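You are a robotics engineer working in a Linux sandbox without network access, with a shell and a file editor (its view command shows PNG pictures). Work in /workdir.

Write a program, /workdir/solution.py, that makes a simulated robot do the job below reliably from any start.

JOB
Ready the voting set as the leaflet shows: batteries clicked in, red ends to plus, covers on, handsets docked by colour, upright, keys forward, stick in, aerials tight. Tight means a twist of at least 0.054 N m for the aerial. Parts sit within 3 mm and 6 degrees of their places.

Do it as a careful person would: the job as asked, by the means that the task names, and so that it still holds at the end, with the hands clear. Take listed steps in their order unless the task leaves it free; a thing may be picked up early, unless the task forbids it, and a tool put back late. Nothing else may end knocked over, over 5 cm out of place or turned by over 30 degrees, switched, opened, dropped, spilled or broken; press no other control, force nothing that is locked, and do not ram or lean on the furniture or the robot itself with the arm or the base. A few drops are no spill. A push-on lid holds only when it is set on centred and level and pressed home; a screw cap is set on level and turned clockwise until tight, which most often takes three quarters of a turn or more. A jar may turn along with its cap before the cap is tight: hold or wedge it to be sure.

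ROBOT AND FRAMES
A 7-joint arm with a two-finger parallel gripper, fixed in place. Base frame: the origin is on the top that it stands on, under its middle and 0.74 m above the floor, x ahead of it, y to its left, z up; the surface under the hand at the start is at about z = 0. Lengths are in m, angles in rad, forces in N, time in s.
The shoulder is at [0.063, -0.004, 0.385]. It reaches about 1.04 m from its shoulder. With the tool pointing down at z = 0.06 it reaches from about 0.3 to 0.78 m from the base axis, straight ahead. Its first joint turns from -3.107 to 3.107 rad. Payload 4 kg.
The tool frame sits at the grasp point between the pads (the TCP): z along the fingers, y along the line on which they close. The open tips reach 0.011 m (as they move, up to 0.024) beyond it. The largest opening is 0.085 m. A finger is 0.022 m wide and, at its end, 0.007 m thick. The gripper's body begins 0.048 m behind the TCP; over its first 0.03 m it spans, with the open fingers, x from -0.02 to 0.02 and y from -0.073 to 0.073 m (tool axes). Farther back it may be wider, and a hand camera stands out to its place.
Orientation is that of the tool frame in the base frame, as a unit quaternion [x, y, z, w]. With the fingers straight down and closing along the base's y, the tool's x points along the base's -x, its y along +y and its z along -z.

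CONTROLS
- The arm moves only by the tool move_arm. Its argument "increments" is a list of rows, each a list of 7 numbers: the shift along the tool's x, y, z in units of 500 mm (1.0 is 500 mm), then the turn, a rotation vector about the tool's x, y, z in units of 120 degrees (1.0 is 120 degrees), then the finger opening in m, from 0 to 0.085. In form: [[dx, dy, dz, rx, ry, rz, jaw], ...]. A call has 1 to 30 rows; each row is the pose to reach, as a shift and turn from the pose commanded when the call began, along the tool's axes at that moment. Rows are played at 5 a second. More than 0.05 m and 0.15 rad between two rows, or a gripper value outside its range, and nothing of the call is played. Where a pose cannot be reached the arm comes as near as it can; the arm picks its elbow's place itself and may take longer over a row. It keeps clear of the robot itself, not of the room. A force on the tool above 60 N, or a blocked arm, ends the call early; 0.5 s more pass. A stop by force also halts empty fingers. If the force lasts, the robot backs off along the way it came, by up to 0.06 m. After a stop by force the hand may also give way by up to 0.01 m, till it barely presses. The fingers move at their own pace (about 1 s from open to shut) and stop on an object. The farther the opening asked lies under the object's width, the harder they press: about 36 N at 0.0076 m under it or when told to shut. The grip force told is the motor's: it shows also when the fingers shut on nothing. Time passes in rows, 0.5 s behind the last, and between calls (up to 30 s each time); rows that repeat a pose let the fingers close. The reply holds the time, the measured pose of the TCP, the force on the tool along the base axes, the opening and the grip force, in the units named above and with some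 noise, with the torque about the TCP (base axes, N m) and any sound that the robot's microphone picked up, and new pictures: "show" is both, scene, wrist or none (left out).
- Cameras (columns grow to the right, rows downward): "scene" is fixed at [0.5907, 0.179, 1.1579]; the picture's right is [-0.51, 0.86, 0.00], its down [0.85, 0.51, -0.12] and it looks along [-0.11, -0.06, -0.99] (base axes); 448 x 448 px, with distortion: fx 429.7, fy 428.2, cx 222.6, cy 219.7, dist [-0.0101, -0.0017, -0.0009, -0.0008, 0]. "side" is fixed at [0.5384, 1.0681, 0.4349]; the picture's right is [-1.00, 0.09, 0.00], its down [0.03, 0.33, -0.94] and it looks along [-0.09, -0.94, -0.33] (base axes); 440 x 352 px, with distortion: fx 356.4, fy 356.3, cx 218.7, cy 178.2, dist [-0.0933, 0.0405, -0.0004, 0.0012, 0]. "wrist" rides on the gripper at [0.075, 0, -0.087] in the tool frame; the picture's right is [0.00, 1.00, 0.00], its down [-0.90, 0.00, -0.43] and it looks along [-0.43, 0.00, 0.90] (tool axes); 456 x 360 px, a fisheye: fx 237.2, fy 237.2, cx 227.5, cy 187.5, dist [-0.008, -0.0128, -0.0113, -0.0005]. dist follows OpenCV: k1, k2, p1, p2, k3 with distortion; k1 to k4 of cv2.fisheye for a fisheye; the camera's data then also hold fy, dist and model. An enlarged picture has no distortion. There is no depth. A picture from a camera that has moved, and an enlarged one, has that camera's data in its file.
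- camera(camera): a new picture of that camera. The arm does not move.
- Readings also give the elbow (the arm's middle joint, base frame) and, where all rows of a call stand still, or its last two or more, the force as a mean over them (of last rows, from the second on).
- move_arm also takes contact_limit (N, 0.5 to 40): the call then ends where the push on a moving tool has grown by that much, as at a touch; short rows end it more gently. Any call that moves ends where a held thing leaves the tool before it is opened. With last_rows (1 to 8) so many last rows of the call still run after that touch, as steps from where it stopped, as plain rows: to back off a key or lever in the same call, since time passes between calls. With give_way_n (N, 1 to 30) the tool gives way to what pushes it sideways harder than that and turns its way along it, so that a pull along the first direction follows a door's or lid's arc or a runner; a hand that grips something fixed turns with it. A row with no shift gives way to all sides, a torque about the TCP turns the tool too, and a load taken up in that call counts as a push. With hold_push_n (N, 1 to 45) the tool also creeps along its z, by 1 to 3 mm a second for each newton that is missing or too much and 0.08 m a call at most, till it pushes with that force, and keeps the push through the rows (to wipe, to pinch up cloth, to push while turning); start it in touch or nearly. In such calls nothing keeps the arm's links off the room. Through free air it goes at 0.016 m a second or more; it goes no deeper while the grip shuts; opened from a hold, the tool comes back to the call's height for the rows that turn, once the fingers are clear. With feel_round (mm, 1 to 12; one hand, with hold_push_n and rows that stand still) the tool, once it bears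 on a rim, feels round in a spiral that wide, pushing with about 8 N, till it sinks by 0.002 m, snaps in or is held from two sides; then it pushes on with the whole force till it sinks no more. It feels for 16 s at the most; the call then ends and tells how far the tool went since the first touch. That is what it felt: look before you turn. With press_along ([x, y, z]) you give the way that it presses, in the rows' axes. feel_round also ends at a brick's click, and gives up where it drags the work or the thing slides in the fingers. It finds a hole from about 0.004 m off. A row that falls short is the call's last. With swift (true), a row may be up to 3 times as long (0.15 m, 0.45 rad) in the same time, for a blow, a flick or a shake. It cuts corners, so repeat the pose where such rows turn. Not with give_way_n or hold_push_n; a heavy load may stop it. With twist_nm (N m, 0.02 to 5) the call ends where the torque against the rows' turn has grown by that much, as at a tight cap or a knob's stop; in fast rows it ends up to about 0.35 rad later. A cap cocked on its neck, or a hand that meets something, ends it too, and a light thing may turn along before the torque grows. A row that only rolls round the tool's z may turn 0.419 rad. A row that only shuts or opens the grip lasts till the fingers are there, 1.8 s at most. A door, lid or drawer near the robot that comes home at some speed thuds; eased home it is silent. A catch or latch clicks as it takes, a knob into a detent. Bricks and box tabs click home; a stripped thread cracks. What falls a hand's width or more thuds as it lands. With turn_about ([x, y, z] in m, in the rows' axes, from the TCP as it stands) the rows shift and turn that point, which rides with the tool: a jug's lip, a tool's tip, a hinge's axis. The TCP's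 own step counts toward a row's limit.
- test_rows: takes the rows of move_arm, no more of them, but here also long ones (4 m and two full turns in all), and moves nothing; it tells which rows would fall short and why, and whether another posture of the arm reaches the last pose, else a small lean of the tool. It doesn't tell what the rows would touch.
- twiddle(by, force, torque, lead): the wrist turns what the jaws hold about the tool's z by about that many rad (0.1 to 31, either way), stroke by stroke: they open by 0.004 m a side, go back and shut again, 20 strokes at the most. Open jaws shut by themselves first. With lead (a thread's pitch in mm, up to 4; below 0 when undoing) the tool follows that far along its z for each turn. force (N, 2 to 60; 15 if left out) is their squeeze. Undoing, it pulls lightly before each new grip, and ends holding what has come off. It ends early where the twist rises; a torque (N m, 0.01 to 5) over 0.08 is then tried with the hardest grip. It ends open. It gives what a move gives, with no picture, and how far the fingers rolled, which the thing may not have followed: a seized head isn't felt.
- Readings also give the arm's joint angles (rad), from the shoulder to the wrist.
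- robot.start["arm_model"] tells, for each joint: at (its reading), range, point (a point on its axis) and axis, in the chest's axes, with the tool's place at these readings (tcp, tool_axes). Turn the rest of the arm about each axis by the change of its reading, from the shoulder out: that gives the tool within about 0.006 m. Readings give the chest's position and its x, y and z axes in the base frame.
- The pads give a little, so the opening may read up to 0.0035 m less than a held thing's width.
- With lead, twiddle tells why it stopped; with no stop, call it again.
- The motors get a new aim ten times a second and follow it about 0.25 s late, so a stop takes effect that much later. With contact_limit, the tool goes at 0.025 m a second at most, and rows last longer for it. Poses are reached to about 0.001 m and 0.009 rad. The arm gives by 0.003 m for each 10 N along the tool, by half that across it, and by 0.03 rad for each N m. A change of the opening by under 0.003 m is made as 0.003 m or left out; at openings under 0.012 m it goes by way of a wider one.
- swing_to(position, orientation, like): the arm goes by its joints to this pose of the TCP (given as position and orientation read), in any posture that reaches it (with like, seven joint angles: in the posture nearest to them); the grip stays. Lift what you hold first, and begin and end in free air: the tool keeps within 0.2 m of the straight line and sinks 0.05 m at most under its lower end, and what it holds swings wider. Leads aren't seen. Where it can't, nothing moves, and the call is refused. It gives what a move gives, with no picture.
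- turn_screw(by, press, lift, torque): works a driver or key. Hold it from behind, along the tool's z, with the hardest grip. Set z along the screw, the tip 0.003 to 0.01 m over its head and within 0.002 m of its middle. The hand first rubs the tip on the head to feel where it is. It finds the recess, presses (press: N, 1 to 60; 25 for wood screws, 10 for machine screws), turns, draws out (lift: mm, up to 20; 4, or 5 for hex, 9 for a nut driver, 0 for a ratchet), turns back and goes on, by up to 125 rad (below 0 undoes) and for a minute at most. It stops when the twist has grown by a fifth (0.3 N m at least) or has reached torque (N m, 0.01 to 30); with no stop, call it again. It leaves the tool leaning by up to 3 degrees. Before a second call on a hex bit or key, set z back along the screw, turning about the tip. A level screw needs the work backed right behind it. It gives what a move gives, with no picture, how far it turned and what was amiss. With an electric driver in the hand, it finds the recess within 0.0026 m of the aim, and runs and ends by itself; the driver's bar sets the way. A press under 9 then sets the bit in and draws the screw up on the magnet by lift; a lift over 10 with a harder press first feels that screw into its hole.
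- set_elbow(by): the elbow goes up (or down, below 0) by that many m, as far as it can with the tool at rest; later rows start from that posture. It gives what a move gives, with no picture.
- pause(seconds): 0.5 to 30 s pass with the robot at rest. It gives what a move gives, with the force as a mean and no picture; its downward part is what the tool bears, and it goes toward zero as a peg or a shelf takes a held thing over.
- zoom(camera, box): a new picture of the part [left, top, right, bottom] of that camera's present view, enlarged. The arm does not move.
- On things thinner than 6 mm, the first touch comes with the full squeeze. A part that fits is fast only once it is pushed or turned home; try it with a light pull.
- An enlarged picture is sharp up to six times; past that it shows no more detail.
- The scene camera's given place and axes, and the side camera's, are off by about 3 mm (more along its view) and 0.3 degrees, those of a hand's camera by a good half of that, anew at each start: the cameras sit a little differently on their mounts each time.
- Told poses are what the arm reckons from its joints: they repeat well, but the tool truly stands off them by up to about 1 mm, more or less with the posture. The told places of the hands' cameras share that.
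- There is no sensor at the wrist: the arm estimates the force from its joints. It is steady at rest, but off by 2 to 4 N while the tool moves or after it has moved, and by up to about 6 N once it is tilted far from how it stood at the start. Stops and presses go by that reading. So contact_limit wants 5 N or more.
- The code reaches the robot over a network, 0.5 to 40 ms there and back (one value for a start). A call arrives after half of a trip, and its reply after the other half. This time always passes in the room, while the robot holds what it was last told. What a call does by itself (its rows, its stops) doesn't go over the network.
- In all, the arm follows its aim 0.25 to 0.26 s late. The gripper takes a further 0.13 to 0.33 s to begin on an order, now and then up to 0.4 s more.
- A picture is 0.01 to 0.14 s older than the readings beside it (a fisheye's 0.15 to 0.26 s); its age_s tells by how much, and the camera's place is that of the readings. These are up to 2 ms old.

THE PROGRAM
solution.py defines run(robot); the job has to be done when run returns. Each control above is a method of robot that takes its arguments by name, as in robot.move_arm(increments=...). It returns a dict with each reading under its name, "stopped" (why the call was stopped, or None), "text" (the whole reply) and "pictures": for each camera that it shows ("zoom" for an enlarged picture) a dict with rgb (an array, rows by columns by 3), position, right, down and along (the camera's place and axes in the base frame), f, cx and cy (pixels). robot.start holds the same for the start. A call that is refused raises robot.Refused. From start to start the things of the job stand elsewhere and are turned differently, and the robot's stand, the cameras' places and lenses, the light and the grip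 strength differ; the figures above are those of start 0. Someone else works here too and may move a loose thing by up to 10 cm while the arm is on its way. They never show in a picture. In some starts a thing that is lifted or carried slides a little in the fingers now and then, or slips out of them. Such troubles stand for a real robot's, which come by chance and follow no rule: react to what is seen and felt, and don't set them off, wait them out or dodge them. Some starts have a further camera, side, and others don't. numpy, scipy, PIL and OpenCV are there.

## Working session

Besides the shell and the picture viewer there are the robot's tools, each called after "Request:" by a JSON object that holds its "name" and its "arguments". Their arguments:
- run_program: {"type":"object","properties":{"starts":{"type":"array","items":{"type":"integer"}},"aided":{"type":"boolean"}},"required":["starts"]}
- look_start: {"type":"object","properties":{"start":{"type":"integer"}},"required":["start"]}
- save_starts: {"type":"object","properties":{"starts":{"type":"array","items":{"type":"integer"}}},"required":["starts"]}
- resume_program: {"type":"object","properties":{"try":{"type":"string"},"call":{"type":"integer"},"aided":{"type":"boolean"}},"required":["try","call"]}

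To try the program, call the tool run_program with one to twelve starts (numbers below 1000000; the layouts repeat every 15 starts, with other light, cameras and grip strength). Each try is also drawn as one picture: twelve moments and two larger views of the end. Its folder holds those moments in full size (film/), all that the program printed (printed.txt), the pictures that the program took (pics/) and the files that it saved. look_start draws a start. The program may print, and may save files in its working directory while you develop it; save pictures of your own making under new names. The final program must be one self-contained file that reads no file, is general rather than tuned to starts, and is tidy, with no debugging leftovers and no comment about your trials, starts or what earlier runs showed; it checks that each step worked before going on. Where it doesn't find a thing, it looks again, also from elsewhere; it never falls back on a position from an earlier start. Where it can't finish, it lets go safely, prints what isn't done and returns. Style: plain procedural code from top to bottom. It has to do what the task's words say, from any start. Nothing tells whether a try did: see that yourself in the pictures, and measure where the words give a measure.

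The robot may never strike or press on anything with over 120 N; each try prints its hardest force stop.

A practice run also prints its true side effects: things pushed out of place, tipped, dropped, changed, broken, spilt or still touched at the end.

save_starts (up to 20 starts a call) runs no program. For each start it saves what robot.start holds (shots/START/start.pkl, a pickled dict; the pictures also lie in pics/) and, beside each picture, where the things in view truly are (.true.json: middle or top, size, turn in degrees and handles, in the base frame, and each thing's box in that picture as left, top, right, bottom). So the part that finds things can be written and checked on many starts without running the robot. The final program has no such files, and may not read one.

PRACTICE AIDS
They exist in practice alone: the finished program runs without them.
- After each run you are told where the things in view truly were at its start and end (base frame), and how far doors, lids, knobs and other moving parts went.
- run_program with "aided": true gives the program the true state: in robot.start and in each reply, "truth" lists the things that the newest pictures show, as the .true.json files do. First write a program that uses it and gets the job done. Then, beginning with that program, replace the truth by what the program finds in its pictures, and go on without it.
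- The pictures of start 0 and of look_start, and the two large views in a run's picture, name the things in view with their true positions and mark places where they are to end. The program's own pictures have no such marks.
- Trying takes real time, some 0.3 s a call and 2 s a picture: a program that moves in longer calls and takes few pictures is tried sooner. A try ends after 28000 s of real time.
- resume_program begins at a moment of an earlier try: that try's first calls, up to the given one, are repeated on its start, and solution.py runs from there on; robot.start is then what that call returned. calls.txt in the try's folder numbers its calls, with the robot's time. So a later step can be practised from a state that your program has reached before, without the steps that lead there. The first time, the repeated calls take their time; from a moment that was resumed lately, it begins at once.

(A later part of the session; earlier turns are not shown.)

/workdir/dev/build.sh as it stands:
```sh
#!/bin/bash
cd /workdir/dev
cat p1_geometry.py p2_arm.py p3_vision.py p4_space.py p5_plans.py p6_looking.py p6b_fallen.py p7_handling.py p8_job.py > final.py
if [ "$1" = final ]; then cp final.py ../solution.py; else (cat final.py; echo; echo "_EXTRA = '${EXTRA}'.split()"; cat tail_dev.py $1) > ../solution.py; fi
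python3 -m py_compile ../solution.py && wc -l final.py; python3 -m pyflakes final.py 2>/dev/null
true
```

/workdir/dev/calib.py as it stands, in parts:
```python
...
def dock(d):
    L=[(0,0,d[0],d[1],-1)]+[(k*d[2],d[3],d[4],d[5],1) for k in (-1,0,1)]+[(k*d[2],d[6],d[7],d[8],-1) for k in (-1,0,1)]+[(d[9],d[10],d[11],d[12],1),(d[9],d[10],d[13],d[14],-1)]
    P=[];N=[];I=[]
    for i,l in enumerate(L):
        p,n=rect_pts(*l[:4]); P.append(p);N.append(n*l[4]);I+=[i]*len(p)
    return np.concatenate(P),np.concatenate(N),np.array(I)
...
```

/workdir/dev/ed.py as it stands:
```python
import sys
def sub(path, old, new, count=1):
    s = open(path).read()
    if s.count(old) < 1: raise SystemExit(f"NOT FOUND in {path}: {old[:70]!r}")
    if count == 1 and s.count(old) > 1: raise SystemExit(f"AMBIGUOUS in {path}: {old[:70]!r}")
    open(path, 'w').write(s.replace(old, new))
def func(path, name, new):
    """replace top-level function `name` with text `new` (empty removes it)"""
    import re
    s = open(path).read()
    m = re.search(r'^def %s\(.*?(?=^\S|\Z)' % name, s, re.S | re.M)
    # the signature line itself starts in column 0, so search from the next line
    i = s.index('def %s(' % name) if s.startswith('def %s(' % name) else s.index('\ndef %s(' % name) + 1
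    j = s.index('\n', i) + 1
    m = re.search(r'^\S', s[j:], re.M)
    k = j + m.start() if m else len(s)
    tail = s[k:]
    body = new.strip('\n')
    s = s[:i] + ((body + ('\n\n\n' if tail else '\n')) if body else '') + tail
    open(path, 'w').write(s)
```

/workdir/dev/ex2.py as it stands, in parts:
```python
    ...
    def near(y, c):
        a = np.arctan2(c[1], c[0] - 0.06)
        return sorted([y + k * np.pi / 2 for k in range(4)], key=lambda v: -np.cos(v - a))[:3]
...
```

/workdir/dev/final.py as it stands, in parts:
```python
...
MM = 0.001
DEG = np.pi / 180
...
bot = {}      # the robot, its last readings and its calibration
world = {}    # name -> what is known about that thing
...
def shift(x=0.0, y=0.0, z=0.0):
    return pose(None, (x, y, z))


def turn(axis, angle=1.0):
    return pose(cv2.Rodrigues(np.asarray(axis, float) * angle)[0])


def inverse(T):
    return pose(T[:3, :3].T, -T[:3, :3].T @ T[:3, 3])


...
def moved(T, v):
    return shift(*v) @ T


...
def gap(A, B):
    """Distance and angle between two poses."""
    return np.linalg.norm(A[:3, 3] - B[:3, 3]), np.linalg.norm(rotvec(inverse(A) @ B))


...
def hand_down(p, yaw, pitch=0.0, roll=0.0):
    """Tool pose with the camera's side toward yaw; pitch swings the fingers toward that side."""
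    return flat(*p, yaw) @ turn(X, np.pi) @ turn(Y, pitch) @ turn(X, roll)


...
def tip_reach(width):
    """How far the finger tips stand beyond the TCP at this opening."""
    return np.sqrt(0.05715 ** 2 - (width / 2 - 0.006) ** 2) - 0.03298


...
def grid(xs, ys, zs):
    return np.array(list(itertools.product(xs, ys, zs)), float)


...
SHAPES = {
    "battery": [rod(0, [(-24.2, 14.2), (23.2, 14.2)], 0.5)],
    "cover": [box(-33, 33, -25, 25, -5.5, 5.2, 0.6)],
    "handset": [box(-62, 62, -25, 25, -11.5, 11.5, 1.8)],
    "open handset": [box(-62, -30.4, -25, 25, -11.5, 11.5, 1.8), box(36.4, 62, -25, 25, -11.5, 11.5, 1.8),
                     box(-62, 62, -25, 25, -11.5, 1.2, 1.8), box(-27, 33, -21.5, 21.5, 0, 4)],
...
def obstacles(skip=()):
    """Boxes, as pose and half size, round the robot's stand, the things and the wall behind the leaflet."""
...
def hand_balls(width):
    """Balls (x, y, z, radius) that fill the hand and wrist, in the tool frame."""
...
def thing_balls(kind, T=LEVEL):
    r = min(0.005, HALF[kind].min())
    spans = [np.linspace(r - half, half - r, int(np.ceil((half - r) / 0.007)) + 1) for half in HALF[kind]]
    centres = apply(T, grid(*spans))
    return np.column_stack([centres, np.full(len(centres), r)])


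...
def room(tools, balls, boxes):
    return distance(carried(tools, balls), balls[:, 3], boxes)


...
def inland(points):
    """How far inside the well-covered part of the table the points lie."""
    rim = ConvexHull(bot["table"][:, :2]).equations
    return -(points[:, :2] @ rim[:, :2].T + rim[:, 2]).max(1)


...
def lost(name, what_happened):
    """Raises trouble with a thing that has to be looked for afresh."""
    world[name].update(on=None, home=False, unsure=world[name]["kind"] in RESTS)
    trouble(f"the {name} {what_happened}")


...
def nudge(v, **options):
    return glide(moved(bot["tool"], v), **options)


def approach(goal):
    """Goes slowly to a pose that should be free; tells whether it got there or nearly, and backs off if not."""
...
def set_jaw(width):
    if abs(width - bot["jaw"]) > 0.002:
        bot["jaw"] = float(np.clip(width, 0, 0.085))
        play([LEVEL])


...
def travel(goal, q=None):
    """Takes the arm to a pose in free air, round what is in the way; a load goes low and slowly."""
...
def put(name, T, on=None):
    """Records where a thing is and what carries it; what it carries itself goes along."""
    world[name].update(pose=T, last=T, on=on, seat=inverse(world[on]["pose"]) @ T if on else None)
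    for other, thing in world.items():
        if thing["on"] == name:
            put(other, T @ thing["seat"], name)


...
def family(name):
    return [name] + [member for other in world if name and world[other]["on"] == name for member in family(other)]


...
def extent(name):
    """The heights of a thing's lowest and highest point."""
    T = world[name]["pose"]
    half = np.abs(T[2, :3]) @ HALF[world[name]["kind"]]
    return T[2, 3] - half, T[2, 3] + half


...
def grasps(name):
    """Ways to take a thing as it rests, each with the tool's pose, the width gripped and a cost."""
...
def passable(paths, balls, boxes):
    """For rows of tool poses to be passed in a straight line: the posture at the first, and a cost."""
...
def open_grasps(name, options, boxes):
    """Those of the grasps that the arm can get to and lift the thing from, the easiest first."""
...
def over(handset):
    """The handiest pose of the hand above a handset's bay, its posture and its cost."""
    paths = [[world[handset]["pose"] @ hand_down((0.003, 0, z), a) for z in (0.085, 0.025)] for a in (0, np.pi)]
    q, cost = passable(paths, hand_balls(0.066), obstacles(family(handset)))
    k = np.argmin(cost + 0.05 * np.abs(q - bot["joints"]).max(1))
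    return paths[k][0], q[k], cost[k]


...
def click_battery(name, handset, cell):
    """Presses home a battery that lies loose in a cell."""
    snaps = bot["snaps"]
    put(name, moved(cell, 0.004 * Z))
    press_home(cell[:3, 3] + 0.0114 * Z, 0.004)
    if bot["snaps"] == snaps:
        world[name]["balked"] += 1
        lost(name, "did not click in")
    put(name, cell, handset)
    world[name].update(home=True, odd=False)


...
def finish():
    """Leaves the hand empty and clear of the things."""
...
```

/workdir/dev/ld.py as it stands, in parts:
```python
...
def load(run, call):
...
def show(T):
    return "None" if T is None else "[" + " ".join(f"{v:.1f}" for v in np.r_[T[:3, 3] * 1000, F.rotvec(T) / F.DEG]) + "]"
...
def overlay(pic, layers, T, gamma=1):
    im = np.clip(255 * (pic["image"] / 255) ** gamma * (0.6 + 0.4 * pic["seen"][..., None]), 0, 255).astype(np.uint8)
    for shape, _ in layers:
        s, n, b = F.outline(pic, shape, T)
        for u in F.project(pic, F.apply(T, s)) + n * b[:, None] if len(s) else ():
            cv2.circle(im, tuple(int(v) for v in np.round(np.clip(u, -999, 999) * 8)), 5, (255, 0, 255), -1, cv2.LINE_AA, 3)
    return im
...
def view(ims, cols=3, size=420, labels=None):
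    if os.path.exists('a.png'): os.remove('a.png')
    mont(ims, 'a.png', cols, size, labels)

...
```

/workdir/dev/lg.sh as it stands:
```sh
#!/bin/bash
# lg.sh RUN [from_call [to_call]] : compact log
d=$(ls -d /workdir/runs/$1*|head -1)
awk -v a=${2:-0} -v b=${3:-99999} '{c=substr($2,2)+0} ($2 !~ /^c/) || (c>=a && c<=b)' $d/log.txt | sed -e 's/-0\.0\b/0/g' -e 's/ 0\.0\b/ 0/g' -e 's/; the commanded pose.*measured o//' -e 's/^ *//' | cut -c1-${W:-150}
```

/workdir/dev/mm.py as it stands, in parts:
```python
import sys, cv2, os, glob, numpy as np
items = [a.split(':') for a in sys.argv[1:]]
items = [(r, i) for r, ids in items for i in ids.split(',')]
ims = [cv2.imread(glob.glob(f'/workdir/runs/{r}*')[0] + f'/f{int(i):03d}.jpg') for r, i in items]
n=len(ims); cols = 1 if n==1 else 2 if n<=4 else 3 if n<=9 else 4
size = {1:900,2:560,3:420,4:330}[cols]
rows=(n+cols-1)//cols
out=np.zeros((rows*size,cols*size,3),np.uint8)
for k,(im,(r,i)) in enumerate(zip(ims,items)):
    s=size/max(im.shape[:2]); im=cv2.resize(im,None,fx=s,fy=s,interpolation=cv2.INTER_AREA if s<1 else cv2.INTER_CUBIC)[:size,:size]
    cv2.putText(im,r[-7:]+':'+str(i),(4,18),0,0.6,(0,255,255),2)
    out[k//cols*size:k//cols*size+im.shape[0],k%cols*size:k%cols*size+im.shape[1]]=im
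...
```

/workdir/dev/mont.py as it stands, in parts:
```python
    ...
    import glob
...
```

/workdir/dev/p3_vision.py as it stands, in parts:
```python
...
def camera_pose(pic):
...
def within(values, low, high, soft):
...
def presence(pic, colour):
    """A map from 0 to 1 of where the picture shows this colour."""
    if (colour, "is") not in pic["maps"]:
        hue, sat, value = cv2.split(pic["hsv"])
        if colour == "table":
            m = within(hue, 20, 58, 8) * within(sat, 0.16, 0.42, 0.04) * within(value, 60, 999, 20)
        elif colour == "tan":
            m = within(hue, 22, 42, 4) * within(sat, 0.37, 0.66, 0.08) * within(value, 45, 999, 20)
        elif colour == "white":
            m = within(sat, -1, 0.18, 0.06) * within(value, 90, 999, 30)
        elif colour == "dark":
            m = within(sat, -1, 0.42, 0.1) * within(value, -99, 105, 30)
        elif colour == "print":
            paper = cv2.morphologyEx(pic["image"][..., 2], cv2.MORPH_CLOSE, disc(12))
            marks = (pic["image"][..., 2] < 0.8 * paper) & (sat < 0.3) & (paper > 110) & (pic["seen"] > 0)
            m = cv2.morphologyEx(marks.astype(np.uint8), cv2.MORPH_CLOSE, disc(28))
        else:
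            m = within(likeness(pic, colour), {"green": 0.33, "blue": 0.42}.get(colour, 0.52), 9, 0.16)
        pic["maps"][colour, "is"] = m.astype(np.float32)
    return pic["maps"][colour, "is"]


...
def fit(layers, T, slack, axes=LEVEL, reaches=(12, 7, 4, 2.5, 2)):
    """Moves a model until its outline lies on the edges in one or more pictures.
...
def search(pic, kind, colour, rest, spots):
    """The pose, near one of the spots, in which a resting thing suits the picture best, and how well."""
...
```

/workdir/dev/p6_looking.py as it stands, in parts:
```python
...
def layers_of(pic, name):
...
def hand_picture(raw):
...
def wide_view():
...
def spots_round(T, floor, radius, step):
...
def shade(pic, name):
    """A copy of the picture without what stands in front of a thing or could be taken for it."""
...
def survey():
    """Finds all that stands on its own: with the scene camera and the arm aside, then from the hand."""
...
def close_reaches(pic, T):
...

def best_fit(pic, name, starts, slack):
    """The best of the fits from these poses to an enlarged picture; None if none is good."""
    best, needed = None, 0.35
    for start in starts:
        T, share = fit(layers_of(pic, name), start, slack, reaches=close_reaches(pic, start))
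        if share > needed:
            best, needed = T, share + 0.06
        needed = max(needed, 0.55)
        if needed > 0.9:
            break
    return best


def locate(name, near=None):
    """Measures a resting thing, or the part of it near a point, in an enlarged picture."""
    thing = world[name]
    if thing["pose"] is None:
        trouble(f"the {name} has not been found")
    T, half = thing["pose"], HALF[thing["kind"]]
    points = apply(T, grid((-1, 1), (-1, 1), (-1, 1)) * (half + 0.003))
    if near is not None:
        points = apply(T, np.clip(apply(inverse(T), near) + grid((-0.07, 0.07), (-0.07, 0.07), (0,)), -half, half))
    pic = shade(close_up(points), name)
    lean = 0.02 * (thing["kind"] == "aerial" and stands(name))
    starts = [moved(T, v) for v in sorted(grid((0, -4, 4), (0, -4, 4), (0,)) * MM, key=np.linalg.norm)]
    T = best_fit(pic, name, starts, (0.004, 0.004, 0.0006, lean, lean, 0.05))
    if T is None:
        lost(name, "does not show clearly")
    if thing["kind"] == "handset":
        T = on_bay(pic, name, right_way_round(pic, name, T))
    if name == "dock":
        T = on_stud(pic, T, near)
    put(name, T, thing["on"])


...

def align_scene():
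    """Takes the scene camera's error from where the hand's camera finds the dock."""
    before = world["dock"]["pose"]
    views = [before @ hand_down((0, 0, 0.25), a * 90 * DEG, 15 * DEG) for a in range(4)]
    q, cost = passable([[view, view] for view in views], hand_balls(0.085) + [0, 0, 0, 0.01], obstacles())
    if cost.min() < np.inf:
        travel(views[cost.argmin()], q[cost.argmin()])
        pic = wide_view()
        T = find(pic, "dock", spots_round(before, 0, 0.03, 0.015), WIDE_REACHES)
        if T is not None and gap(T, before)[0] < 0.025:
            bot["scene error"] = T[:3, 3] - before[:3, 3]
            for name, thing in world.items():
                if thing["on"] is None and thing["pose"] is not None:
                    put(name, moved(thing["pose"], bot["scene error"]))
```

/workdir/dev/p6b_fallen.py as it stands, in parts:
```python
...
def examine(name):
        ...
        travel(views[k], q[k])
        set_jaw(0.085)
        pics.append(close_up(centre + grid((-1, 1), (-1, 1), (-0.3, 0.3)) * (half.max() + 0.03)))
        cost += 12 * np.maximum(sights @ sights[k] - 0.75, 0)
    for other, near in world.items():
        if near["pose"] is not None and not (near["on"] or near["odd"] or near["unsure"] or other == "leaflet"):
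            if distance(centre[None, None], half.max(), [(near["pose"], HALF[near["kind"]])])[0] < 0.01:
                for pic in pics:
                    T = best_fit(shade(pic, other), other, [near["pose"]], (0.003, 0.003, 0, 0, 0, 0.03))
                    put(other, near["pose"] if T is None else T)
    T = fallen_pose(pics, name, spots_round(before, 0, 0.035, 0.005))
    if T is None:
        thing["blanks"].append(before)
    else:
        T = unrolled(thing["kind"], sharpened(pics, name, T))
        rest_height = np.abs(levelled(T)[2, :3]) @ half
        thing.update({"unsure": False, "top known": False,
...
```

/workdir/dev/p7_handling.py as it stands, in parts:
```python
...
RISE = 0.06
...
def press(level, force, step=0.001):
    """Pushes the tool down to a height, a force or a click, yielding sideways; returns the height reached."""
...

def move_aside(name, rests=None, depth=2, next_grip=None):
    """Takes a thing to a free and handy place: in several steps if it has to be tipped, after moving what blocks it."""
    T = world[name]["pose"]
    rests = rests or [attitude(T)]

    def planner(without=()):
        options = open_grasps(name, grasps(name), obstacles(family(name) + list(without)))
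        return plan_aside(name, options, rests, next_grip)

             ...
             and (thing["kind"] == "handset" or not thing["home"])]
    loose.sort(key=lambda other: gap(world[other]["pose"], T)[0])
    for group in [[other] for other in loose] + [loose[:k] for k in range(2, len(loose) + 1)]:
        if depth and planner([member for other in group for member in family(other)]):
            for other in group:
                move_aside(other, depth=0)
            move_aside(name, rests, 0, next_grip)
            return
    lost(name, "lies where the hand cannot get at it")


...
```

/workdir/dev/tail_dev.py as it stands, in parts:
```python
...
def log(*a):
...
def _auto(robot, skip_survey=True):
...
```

```bash
cd /workdir/dev; ./lg.sh 033_start4 | grep -n -E "overview|trouble|move_aside" | head -20; cat > t_a.py <<'E'
from ld import *
load('033_start4', 270)
for n, t in F.world.items(): print(n, show(t['pose']), t['on'])
name = 'blue handset'
print(F.over(name)[1:])
gs = F.grasps(name)
print(len(gs))
for skip in ([], ['dock'], ['holder', 'stick', 'aerial 1', 'aerial 2'], ['green handset'], ['leaflet'], ['dock', 'holder', 'stick', 'aerial 1', 'aerial 2']):
    o = F.open_grasps(name, gs, F.obstacles(F.family(name) + skip))
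    print(skip, len(o), [(round(g['pitch'] / F.DEG), round(g['offset'], 3), round(g['cost'], 2)) for g in o[:5]])
E
python3 t_a.py; ls ../runs/033_start4/f0*.jpg | tail -3
```

```text
2:11.7 c7      overview f001
35:95.3 c82     trouble the battery 1 was not between the fingers
38:100.0 c88     overview f009
121:287.0 c245   move_aside blue handset list
123:287.0 c245    trouble the blue handset lies where the hand cannot get at it
126:296.8 c252    overview f022
129:313.0 c260   move_aside blue handset list
131:313.0 c260    trouble the blue handset lies where the hand cannot get at it
134:323.0 c267    overview f025
137:337.0 c274   move_aside blue handset list
139:337.0 c274    trouble the blue handset lies where the hand cannot get at it
142:347.2 c281    overview f028
145:361.1 c288   move_aside blue handset list
147:361.1 c288    trouble the blue handset lies where the hand cannot get at it
150:370.2 c295    overview f031
153:382.7 c302   move_aside blue handset list
155:382.7 c302    trouble the blue handset lies where the hand cannot get at it
158:392.1 c309    overview f034
161:404.9 c316   move_aside blue handset list
163:404.9 c316    trouble the blue handset lies where the hand cannot get at it
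leaflet [704.2 -85.8 0.0 0.0 -0.0 -47.8] None
dock [668.7 -149.3 22.0 0.0 -0.0 134.3] None
orange handset [477.1 -188.6 11.5 -0.0 -0.0 82.8] None
green handset [543.1 -410.3 11.5 -0.0 0.0 -72.5] None
blue handset [635.8 -272.0 11.0 -0.0 0.0 -45.1] None
orange cover [475.2 185.3 5.5 0.0 -0.0 -14.0] None
green cover [479.5 45.4 5.5 -0.0 -0.0 -105.5] None
blue cover [312.8 170.1 5.5 0.0 0.0 -67.7] None
battery 1 [468.6 -184.5 11.5 -0.0 -0.0 82.8] orange handset
battery 2 [288.0 -139.3 7.1 -0.0 -0.0 -25.8] None
battery 3 [535.4 -415.9 11.5 -0.0 0.0 -72.5] green handset
battery 4 [552.6 -410.5 11.5 -0.0 0.0 -72.5] green handset
battery 5 [486.4 -186.8 11.5 -0.0 -0.0 82.8] orange handset
battery 6 [194.1 -197.8 7.1 0.0 -0.0 105.6] None
rack [320.2 -50.4 5.0 -0.0 -0.0 -44.8] None
holder [775.4 -363.2 11.0 -0.0 -0.0 -44.8] None
stick [775.4 -363.2 35.0 -0.0 -0.0 -44.8] holder
aerial 1 [740.0 -327.9 49.5 -0.0 -0.0 -44.8] holder
aerial 2 [810.9 -398.4 49.5 -0.0 -0.0 -44.8] holder
(array([-0.45139153,  1.10149428, -0.01538644,  1.04037023,  0.01636793,
        1.00002694, -0.35163646]), np.float64(0.5306417803438752))
108
[] 6 [(0, 0, np.float64(1.19)), (0, np.float64(-0.046), np.float64(1.45)), (0, np.float64(0.046), np.float64(1.54)), (0, 0, np.float64(1.65)), (0, np.float64(0.046), np.float64(1.84))]
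['dock'] 40 [(0, 0, np.float64(0.06)), (15, 0, np.float64(0.35)), (0, np.float64(-0.046), np.float64(0.36)), (0, np.float64(0.046), np.float64(0.37)), (0, 0, np.float64(0.52))]
['holder', 'stick', 'aerial 1', 'aerial 2'] 6 [(0, 0, np.float64(1.19)), (0, np.float64(-0.046), np.float64(1.45)), (0, np.float64(0.046), np.float64(1.54)), (0, 0, np.float64(1.65)), (0, np.float64(0.046), np.float64(1.84))]
['green handset'] 6 [(0, 0, np.float64(1.19)), (0, np.float64(-0.046), np.float64(1.45)), (0, np.float64(0.046), np.float64(1.54)), (0, 0, np.float64(1.65)), (0, np.float64(0.046), np.float64(1.84))]
['leaflet'] 6 [(0, 0, np.float64(1.19)), (0, np.float64(-0.046), np.float64(1.45)), (0, np.float64(0.046), np.float64(1.54)), (0, 0, np.float64(1.65)), (0, np.float64(0.046), np.float64(1.84))]
['dock', 'holder', 'stick', 'aerial 1', 'aerial 2'] 40 [(0, 0, np.float64(0.06)), (15, 0, np.float64(0.35)), (0, np.float64(-0.046), np.float64(0.36)), (0, np.float64(0.046), np.float64(0.37)), (0, 0, np.float64(0.52))]
../runs/033_start4/f039.jpg
../runs/033_start4/f040.jpg
../runs/033_start4/f041.jpg
```

```bash
cd /workdir/dev; ./lg.sh 033_start4 225 262; python3 mm.py 033_start4:21,22,23,24 >/dev/null; cat > t_a.py <<'E'
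from ld import *
load('033_start4', 244)
for n in ('dock', 'blue handset', 'green handset', 'leaflet', 'holder'): print(n, show(F.world[n]['pose']))
name = 'blue handset'
print(F.over(name)[1:])
gs = F.grasps(name)
for skip in ([], ['dock'], ['green handset']):
    o = F.open_grasps(name, gs, F.obstacles(F.family(name) + skip))
    print(skip, len(o), [(round(g['pitch'] / F.DEG), round(float(g['offset']), 3), round(float(g['cost']), 2)) for g in o[:5]])
print(show(F.inverse(F.world['dock']['pose']) @ F.world[name]['pose']))
E
python3 t_a.py
```

```text
269.9 c226     -> 0.0424
269.9 c226    -> True
272.6 c228   press 0.0375 2
274.1 c230    -> 0.0404
274.1 c230   let_go 0.0030
275.4 c231    -> battery 3
275.4 c231   press_home [0.5356, -0.4087, 0.0219] 0.0040
281.7 c238    press 0.0377 47 0.0030
284.6 c242     !!  ['heard: snap'] z 42.9 F [0.2, 1.2, 10.7] w 0
286.1 c244     -> 0.0428
287.0 c245   move_aside blue handset list
287.0 c245    take blue handset fn
287.0 c245    trouble the blue handset lies where the hand cannot get at it
287.0 c245   survey
296.8 c252    fallen f021 blue handset [636.0 -272.4 11.0 0 0 135.9] yaw 136 tilt 0 truth ([0.638, -0.263, 0.012], -44.0, 0) 1.2s
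296.8 c252    overview f022
296.8 c252    examine blue handset
313.0 c260     fallen f023 blue handset [638.6 -263.9 11.0 0 0 -45.0] yaw -45 tilt 0 truth ([0.638, -0.263, 0.012], -44.0, 0) 1.6s
313.0 c260   move_aside blue handset list
313.0 c260    take blue handset fn
313.0 c260    trouble the blue handset lies where the hand cannot get at it
313.0 c260   survey
dock [668.7 -149.3 22.0 0.0 -0.0 134.3]
blue handset [638.6 -264.2 11.5 -0.0 -0.0 135.7]
green handset [543.3 -403.3 10.5 0.0 -0.0 -73.0]
leaflet [704.2 -85.8 0.0 0.0 -0.0 -47.8]
holder [775.4 -363.2 11.0 -0.0 -0.0 -44.8]
(array([0., 0., 0., 0., 0., 0., 0.]), np.float64(inf))
[] 0 []
['dock'] 40 [(0, 0.0, 0.27), (0, 0.0, 0.32), (-15, 0.0, 0.4), (15, 0.0, 0.54), (0, 0.046, 0.56)]
['green handset'] 0 []
[-61.2 101.8 -10.5 -0.0 0.0 1.4]
```

View /workdir/dev/a.png

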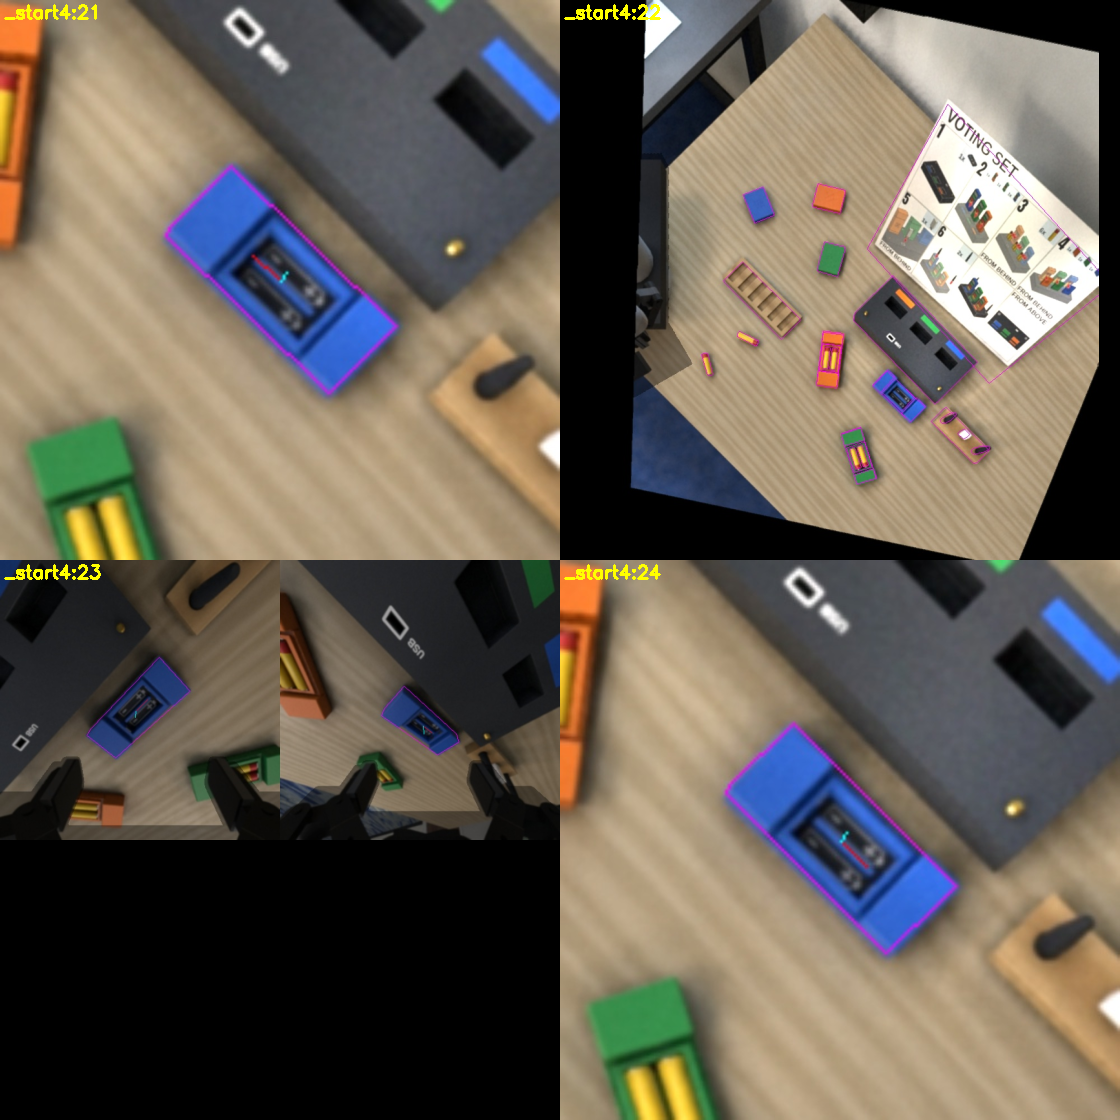

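```bash
cd /workdir/dev; ./lg.sh 033_start4 0 30; cat > t_a.py <<'E'
from ld import *
for r in ('033_start4', '033_start5', '033_start7', '033_start10'):
    load(r, 8); a = F.world['dock']['pose']
    load(r, 40)
    print(r, np.round(F.bot['scene error'] * 1000, 1), show(F.bot['mount error']), show(a), show(F.world['dock']['pose']))
E
python3 t_a.py; ls ../runs/033_start4/pics | head -20
```

```text
2.5 c1     survey
11.7 c7      overview f001
11.7 c7     calibrate
22.3 c12    calibrate f002 None d [0.8 2.4 2.4 0 0 0] share 0.99 at [75.9 2.4 -84.3 0 0 0]
30.9 c19    moved orange handset [-9.0 3.0 0 0 0 -0.1]
30.9 c19    moved battery 1 [2.8 -9.3 0 0 0 -0.4]
30.9 c19    moved battery 2 [2.7 9.3 0 0 0 1.1]
30.9 c20    top lead -0.16
30.9 c20    locate f003 orange handset d [-0.4 -0.5 -0.5 0 0 -179.9] share 0.96 at [476.5 -172.1 11.0 0 0 83.4]
30.9 c20    take battery 5 fn
37.3 c26     moved battery 5 [8.3 -6.5 0 0 0 0]
37.3 c27     locate f004 battery 5 d [0.6 0.4 0.1 0 0 -0.4] share 0.68 at [508.6 -39.5 7.2 0 0 105.8]
033_start4 [0. 0. 0.] [-2.4 1.8 -1.8 -0.0 -0.0 0.0] [668.7 -149.3 22.0 0.0 -0.0 134.3] [668.7 -149.3 22.0 0.0 -0.0 134.3]
033_start5 [ 4.2 -0.  -0. ] [-0.1 1.6 -3.0 -0.0 0.0 0.0] [655.9 -170.5 22.0 0.0 0.0 -51.5] [660.1 -170.5 22.0 0.0 0.0 -51.5]
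033_start7 [2.  0.2 0. ] [1.0 0.6 -1.8 -0.0 0.0 0.0] [474.0 73.3 22.0 0.0 0.0 -151.0] [476.0 73.5 22.0 0.0 0.0 -151.0]
033_start10 [-9.1 -5.8 -0. ] [-1.0 0.1 -1.4 -0.0 -0.0 -0.0] [389.2 -111.7 22.0 0.0 0.0 -116.1] [380.1 -117.5 22.0 0.0 0.0 -116.1]
000_scene.json
000_scene.png
000_side.json
000_side.png
000_wrist.json
000_wrist.png
005_zoom.json
005_zoom.png
006_zoom.json
006_zoom.png
007_zoom.json
007_zoom.png
008_zoom.json
008_zoom.png
013_wrist.json
013_wrist.png
014_zoom.json
014_zoom.png
018_wrist.json
018_wrist.png
```

```bash
cd /workdir/dev; sed -n 9,24p ../runs/033_start4/calls.txt | cut -c1-100; cat > t_a.py <<'E'
from ld import *
load('033_start4', 12)
before = F.world["dock"]["pose"]
views = [before @ F.hand_down((0, 0, 0.25), a * 90 * F.DEG, 15 * F.DEG) for a in range(4)]
q, cost = F.passable([[view, view] for view in views], F.hand_balls(0.085) + [0, 0, 0, 0.01], F.obstacles())
print(cost)
E
python3 t_a.py; ls ../runs/033_start4/pics | sed -n 20,30p;  python3 -c "
import cv2
from ld import *
view([cv2.imread('../runs/033_start4/pics/%s.png'%n)[...,::-1] for n in ('018_wrist','021_wrist')],2,500)"
```

```text
9 21.2 s swing_to
10 22.3 s pause
11 22.3 s camera
12 22.3 s zoom
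13 25.0 s swing_to
14 26.0 s pause
15 26.0 s camera
16 27.4 s move_arm
17 29.9 s swing_to
18 30.9 s pause
19 30.9 s camera
20 31.1 s zoom
21 33.0 s move_arm
22 34.0 s swing_to
23 35.3 s swing_to
24 36.3 s swing_to
[0.94357675 0.05108955 0.00699432 0.01747441]
018_wrist.png
023_wrist.json
023_wrist.png
024_zoom.json
024_zoom.png
031_wrist.json
031_wrist.png
032_zoom.json
032_zoom.png
043_zoom.json
043_zoom.png[ WARN:0@0.230] global loadsave.cpp:275 findDecoder imread_('../runs/033_start4/pics/021_wrist.png'): can't open/read file: check file path/integrity
Traceback (most recent call last):
  File "<string>", line 4, in <module>
    view([cv2.imread('../runs/033_start4/pics/%s.png'%n)[...,::-1] for n in ('018_wrist','021_wrist')],2,500)
          ~~~~~~~~~~~~~~~~~~~~~~~~~~~~~~~~~~~~~~~~~~~~~~^^^^^^^^^^
TypeError: 'NoneType' object is not subscriptable
```

View /workdir/dev/a.png

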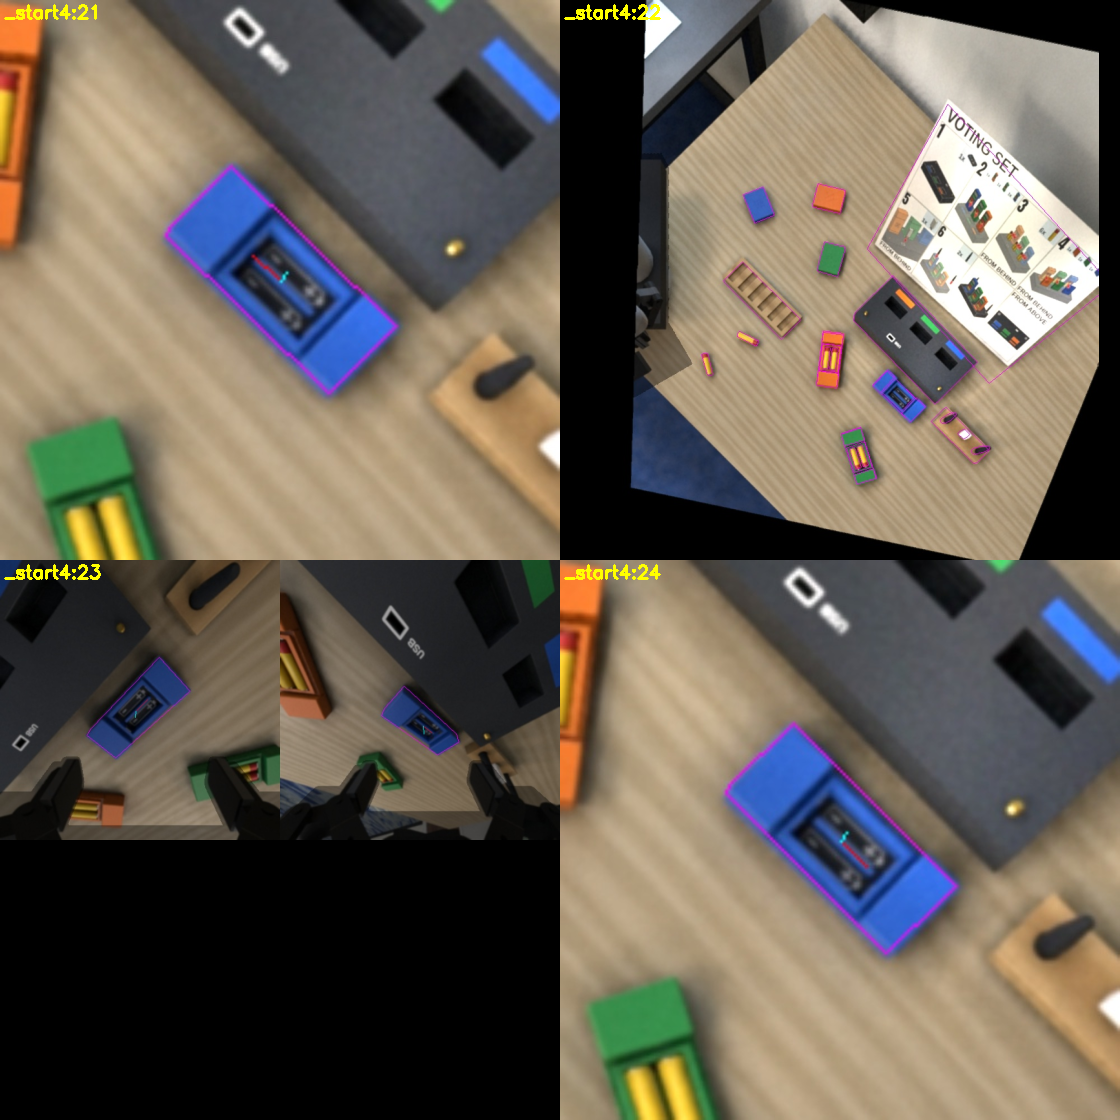

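```bash
cd /workdir/dev; cat >> ld.py <<'E'
def rawpic(run, name):
    import json
    d = glob.glob(f'/workdir/runs/{run}*')[0] + '/pics/' + name
    raw = json.load(open(d + '.json')); raw['rgb'] = cv2.imread(d + '.png')[..., ::-1].copy()
    return {k: np.array(v) if isinstance(v, list) else v for k, v in raw.items()}
E
cat > t_a.py <<'E'
from ld import *
load('033_start4', 16)
raw = rawpic('033_start4', '018_wrist'); print({k: v for k, v in raw.items() if k != 'rgb'})
pic = F.hand_picture(raw)
before = F.world["dock"]["pose"]
T, score = F.search(pic, 'dock', 'dark', F.LEVEL, F.spots_round(before, 0, 0.03, 0.015))
print(show(T), score)
ims = [overlay(pic, [(F.SHAPES['dock'], 0)], T), np.dstack([F.presence(pic, 'dark') * 255] * 3).astype(np.uint8)]
view(ims, 2, 500)
E
python3 t_a.py
```

```text
{'position': array([ 0.7044, -0.1853,  0.3748]), 'right': array([-7.143e-01, -6.999e-01,  7.000e-04]), 'down': array([-0.6878,  0.7022,  0.1839]), 'along': array([-0.1291,  0.1309, -0.983 ]), 'f': 237.2, 'cx': 227.5, 'cy': 187.5, 'fy': 237.2, 'dist': array([-0.008 , -0.0128, -0.0113, -0.0005]), 'model': 'fisheye', 'age_s': 0.218}
[698.7 -115.7 22.0 0.0 0.0 -43.2] 0.5450159
```

View /workdir/dev/a.png

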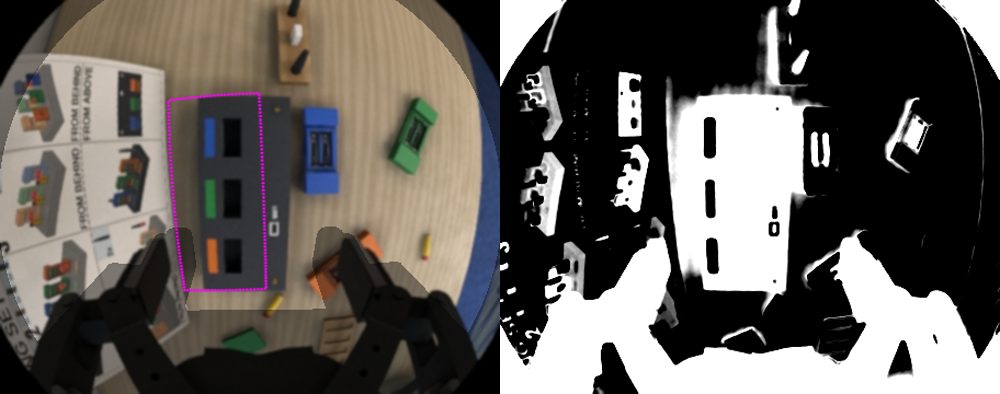

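```bash
cd /workdir/dev; cat t_fall.py; python3 t_fall.py aerial 032_start3 2>&1 | tail; cat > e.py <<'E'
from ed import *
sub('p3_vision.py', '''            m = within(sat, -1, 0.42, 0.1) * within(value, -99, 105, 30)''', '''            m = within(sat, -1, 0.42, 0.1) * within(value, -99, 105, 30) * (1 - presence(pic, "table"))''')
func('p6_looking.py', 'best_fit', '''def best_fit(pic, name, slack, steps=(0, -4, 4)):
    """The best of the fits to a picture, begun so many mm beside a thing's pose; None if none is good."""
    best, needed = None, 0.35
    for v in sorted(grid(steps, steps, (0,)) * MM, key=np.linalg.norm):
        start = moved(world[name]["pose"], v)
        T, share = fit(layers_of(pic, name), start, slack, reaches=close_reaches(pic, start))
        if share > needed:
            best, needed = T, share + 0.06
        needed = max(needed, 0.55)
        if needed > 0.9:
            break
    return best
''')
sub('p6_looking.py', '''    starts = [moved(T, v) for v in sorted(grid((0, -4, 4), (0, -4, 4), (0,)) * MM, key=np.linalg.norm)]
    T = best_fit(pic, name, starts, (0.004, 0.004, 0.0006, lean, lean, 0.05))''', '''    T = best_fit(pic, name, (0.004, 0.004, 0.0006, lean, lean, 0.05))''')
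sub('p6b_fallen.py', '''best_fit(shade(pic, other), other, [near["pose"]], (0.003, 0.003, 0, 0, 0, 0.03))''', '''best_fit(shade(pic, other), other, (0.003, 0.003, 0, 0, 0, 0.03))''')
func('p6_looking.py', 'align_scene', '''def align_scene():
    """Takes the scene camera's error from where the hand's camera finds the dock."""
    before = world["dock"]["pose"]
    views = [before @ hand_down((0, 0, 0.25), a * 90 * DEG, 15 * DEG) for a in range(4)]
    q, cost = passable([[view, view] for view in views], hand_balls(0.085) + [0, 0, 0, 0.01], obstacles())
    for k in np.argsort(cost)[:np.sum(cost < np.inf)]:
        travel(views[k], q[k])
        T = best_fit(wide_view(), "dock", (0.01, 0.01, 0, 0, 0, 0.03), (0, -8, 8))
        if T is not None and gap(T, before)[0] < 0.025:
            bot["scene error"] = T[:3, 3] - before[:3, 3]
            for name, thing in world.items():
                if thing["on"] is None and thing["pose"] is not None:
                    put(name, moved(thing["pose"], bot["scene error"]))
            return
''')
E
python3 e.py; ./build.sh; cat > t_a.py <<'E'
from ld import *
ims = []
for run in ('033_start4', '033_start5', '033_start7', '033_start10', '029_start0', '029_start2', '029_start3', '028_start1'):
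    d = glob.glob(f'/workdir/runs/{run}*')[0]
    load(run, 13)
    names = sorted(os.path.basename(p)[:-4] for p in glob.glob(d + '/pics/*wrist.png'))
    raw = rawpic(run, names[2])
    w0 = pickle.dumps(F.world); 
    F.bot['tool'] = F.camera_pose(raw) @ F.inverse(F.CAMERA_MOUNT)
    pic = F.hand_picture(raw)
    before = F.world["dock"]["pose"]
    T, score = F.search(pic, 'dock', 'dark', F.LEVEL, F.spots_round(before, 0, 0.03, 0.015))
    T2 = F.best_fit(pic, 'dock', (0.01, 0.01, 0, 0, 0, 0.03), (0, -8, 8))
    print(run, show(before), show(T), round(score, 2), show(T2), F.fit(F.layers_of(pic, 'dock'), T2, [0] * 6, reaches=(2,))[1])
E
python3 t_a.py;  python3 t_fall.py aerial 032_start3 2>&1 | tail
```

```text
from ld import *
import time
kinds = sys.argv[1].split(',')
for run in sys.argv[2:]:
    seen = set()
    for pics, name, spots, truth in falls(run):
        if not any(k in name for k in kinds): continue
        key = (name, len(pics), str(truth and truth['centre']))
        if key in seen: continue
        seen.add(key)
        t0 = time.time()
        T = F.fallen_pose(pics, name, spots)
        s = ''
        if T is not None and len(pics) > 1:
            T2 = F.unrolled(F.world[name]['kind'], F.sharpened(pics, name, T)); s = err(name, T2, truth) + ' zaxis %s' % np.round(T2[:3, 2], 2)
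        print(run[-10:], name, len(pics), truth and (truth['centre'], truth['yaw'], truth['tilt']), err(name, T, truth), s, '%.1fs' % (time.time() - t0))
032_start3 aerial 2 1 ([0.293, -0.237, 0.046], -124.0, 0) (  1.5   0.6  -0.5 y  57 t   0)  0.9s
032_start3 aerial 2 2 ([0.293, -0.237, 0.046], -124.0, 0) None  1.3s
032_start3 aerial 2 1 ([0.339, -0.059, 0.091], -8.0, 0) (-44.6 -177.2 -45.5 y -65 t   0)  0.8s
032_start3 aerial 2 2 ([0.339, -0.059, 0.091], -8.0, 0) None  1.3s
2343 final.py
033_start4 [668.7 -149.3 22.0 0.0 -0.0 134.3] [674.7 -137.9 22.0 0.0 0.0 -45.7] 0.9 [673.1 -139.1 22.0 -0.0 0.0 134.3] 0.8804347826086957
033_start5 [655.9 -170.5 22.0 0.0 0.0 -51.5] [659.5 -170.5 22.0 0.0 0.0 -51.2] 0.99 [660.3 -170.7 22.0 -0.0 -0.0 -51.6] 1.0
033_start7 [474.0 73.3 22.0 0.0 0.0 -151.0] [476.4 75.7 22.0 -0.0 -0.0 -151.2] 0.89 [475.9 74.9 22.0 0.0 -0.0 -150.9] 0.9827213822894169
033_start10 [389.2 -111.7 22.0 0.0 0.0 -116.1] [380.2 -118.3 22.0 -0.0 -0.0 -116.6] 0.99 [380.0 -117.4 22.0 0.0 -0.0 -116.3] 0.9956709956709957
029_start0 [389.0 -48.2 22.0 0.0 -0.0 -134.1] [386.6 -42.2 22.0 -0.0 -0.0 -134.3] 0.99 [386.4 -43.0 22.0 0.0 0.0 -133.9] 0.9806034482758621
029_start2 [475.7 31.4 22.0 0.0 -0.0 28.9] [488.9 38.0 22.0 -0.0 -0.0 -151.2] 0.96 [488.2 38.6 22.0 0.0 -0.0 28.3] 0.8565310492505354
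029_start3 [463.0 -31.0 22.0 0.0 0.0 34.9] [460.6 -27.4 22.0 -0.0 -0.0 -145.4] 1.0 [460.0 -26.7 22.0 -0.0 -0.0 35.0] 1.0
028_start1 [400.3 -55.5 22.0 0.0 0.0 -134.1] [400.3 -57.9 22.0 -0.0 -0.0 -134.3] 0.99 [399.2 -58.8 22.0 0.0 0.0 -134.4] 0.991304347826087
032_start3 aerial 2 1 ([0.293, -0.237, 0.046], -124.0, 0) (  2.6   0.6  -0.2 y  84 t   4)  0.9s
032_start3 aerial 2 2 ([0.293, -0.237, 0.046], -124.0, 0) None  1.4s
032_start3 aerial 2 1 ([0.339, -0.059, 0.091], -8.0, 0) (-43.9 -177.3 -45.2 y -55 t   4)  0.9s
032_start3 aerial 2 2 ([0.339, -0.059, 0.091], -8.0, 0) None  1.4s
```

```bash
cd /workdir/dev; cat > e.py <<'E'
from ed import *
sub('p7_handling.py', '''def move_aside(name, rests=None, depth=2, next_grip=None):''', '''def drag_out(name):
    """Draws a thing that cannot be gripped into the open, with the closed finger tips pressed on it."""
    T, boxes = world[name]["pose"], obstacles(family(name))
    top, balls = (*T[:2, 3], extent(name)[1]), thing_balls(world[name]["kind"])
    ways = [0.045 * turn(Z, a * DEG)[:3, 0] for a in range(0, 360, 30)]
    stops = np.array([[moved(T, v * k) for k in (0.25, 0.5, 1)] for v in ways])
    free = np.minimum(room(stops, balls, boxes).reshape(-1, 3), 0.04) @ (4, 2, 1)
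    free += np.minimum(inland(stops[:, 2, :3, 3]), 0.03) - 0.1 * np.abs(np.linalg.norm(stops[:, 2, :2, 3], axis=1) - 0.5)
    v = ways[free.argmax()]
    tools = [hand_down(top, a * DEG, pitch * DEG) @ shift(z=-tip_reach(0))
             for pitch in (0, 25, -25, 45) for a in range(0, 360, 30)]
    paths = [[moved(tool, RISE * Z), moved(tool, 0.003 * Z), moved(tool, v)] for tool in tools]
    q, cost = passable(paths, hand_balls(0), boxes)
    k = np.argmin(cost + np.repeat((0, 0.5, 0.5, 1), 12))
    if cost[k] < np.inf:
        set_jaw(0)
        travel(paths[k][0], q[k])
        if approach(paths[k][1]):
            press(tools[k][2, 3] - 0.016, 6, 0.002)
            nudge(v, stride=0.005, contact_limit=20)
            nudge(RISE * Z, stride=0.015)


def move_aside(name, rests=None, depth=2, next_grip=None):''')
sub('p7_handling.py', '''    lost(name, "lies where the hand cannot get at it")''', '''    world[name]["balked"] += 1
    if world[name]["balked"] > 1:
        drag_out(name)
    lost(name, "lies where the hand cannot get at it")''')
E
python3 e.py; EXTRA="drag_out" ./build.sh; grep -n "" ../runs/033_start4/calls.txt | sed -n 244,247p
```

```text
2369 final.py
244:244 286.1 s move_arm
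245:245 287.0 s move_arm
246:246 291.7 s swing_to
247:247 295.7 s swing_to
```

```bash
cd /workdir/dev; cat > x.py <<'E'
def _resume(robot):
    _auto(robot)
    name = "blue handset"
    drag_out(name)
    world[name]["unsure"] = True
    survey.__call__()
    survey()
    log("after", show(world[name]["pose"]))
    name = "battery 2"
    drag_out(name)
    world[name]["unsure"] = True
    survey()
    name = "green cover"
    drag_out(name)
    world[name]["unsure"] = True
    survey()
    finish()
E
EXTRA="drag_out" ./build.sh x.py
```

```text
2369 final.py
```

Request:
{"name": "resume_program", "arguments": {"try": "033_start4", "call": 245, "aided": true}}

```text
start 4: the program ran to its end; ended at 422 s after 81 calls; force stops 0; side effects: none; picture: runs/034_start4/film.png
truly, at the start (base frame, m): voting dock middle [0.67, -0.14, 0.027], turned 134.0 degrees; blue voting handset middle [0.638, -0.263, 0.012], turned -44.0 degrees; green voting handset middle [0.544, -0.407, 0.012], turned -73.0 degrees; orange voting handset middle [0.475, -0.172, 0.012], turned 84.0 degrees; battery middle [0.289, -0.13, 0.007], turned -24.0 degrees; battery middle [0.364, 0.082, 0.007], turned -159.0 degrees; blue battery cover middle [0.313, 0.182, 0.006], turned -68.0 degrees; battery middle [0.366, -0.305, 0.007], turned 141.0 degrees; battery middle [0.195, -0.189, 0.007], turned 106.0 degrees; green battery cover middle [0.481, 0.056, 0.006], turned 74.0 degrees; battery middle [0.507, -0.039, 0.007], turned 106.0 degrees; battery middle [0.387, 0.22, 0.007], turned -104.0 degrees; orange battery cover middle [0.477, 0.197, 0.006], turned -14.0 degrees; aerial middle [0.746, -0.32, 0.05], turned -45.0 degrees; aerial middle [0.817, -0.39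, 0.05], turned -45.0 degrees; receiver stick middle [0.781, -0.355, 0.035], turned -45.0 degrees
truly, at the end (base frame, m): voting dock middle [0.67, -0.14, 0.027], turned 134.0 degrees; blue voting handset middle [0.599, -0.285, 0.012], turned -44.0 degrees; green voting handset middle [0.545, -0.402, 0.012], turned -72.0 degrees; orange voting handset middle [0.479, -0.18, 0.012], turned 83.0 degrees; battery middle [0.304, -0.096, 0.007], turned -22.0 degrees; battery middle [0.554, -0.402, 0.012], turned -73.0 degrees; blue battery cover middle [0.313, 0.182, 0.006], turned -68.0 degrees; battery middle [0.471, -0.175, 0.012], turned 83.0 degrees; battery middle [0.195, -0.189, 0.007], turned 106.0 degrees; green battery cover middle [0.481, 0.022, 0.006], turned 75.0 degrees; battery middle [0.489, -0.178, 0.012], turned 83.0 degrees; battery middle [0.537, -0.408, 0.012], turned -72.0 degrees; orange battery cover middle [0.477, 0.197, 0.006], turned -14.0 degrees; aerial middle [0.746, -0.32, 0.05], turned -45.0 degrees; aerial middle [0.817, -0.39, 0.05], turned -45.0 degrees; receiver stick middle [0.781, -0.355, 0.035], turned -45.0 degrees
```

```bash
cd /workdir/dev; EXTRA="drag_out" ./build.sh
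```

```text
2369 final.py
```

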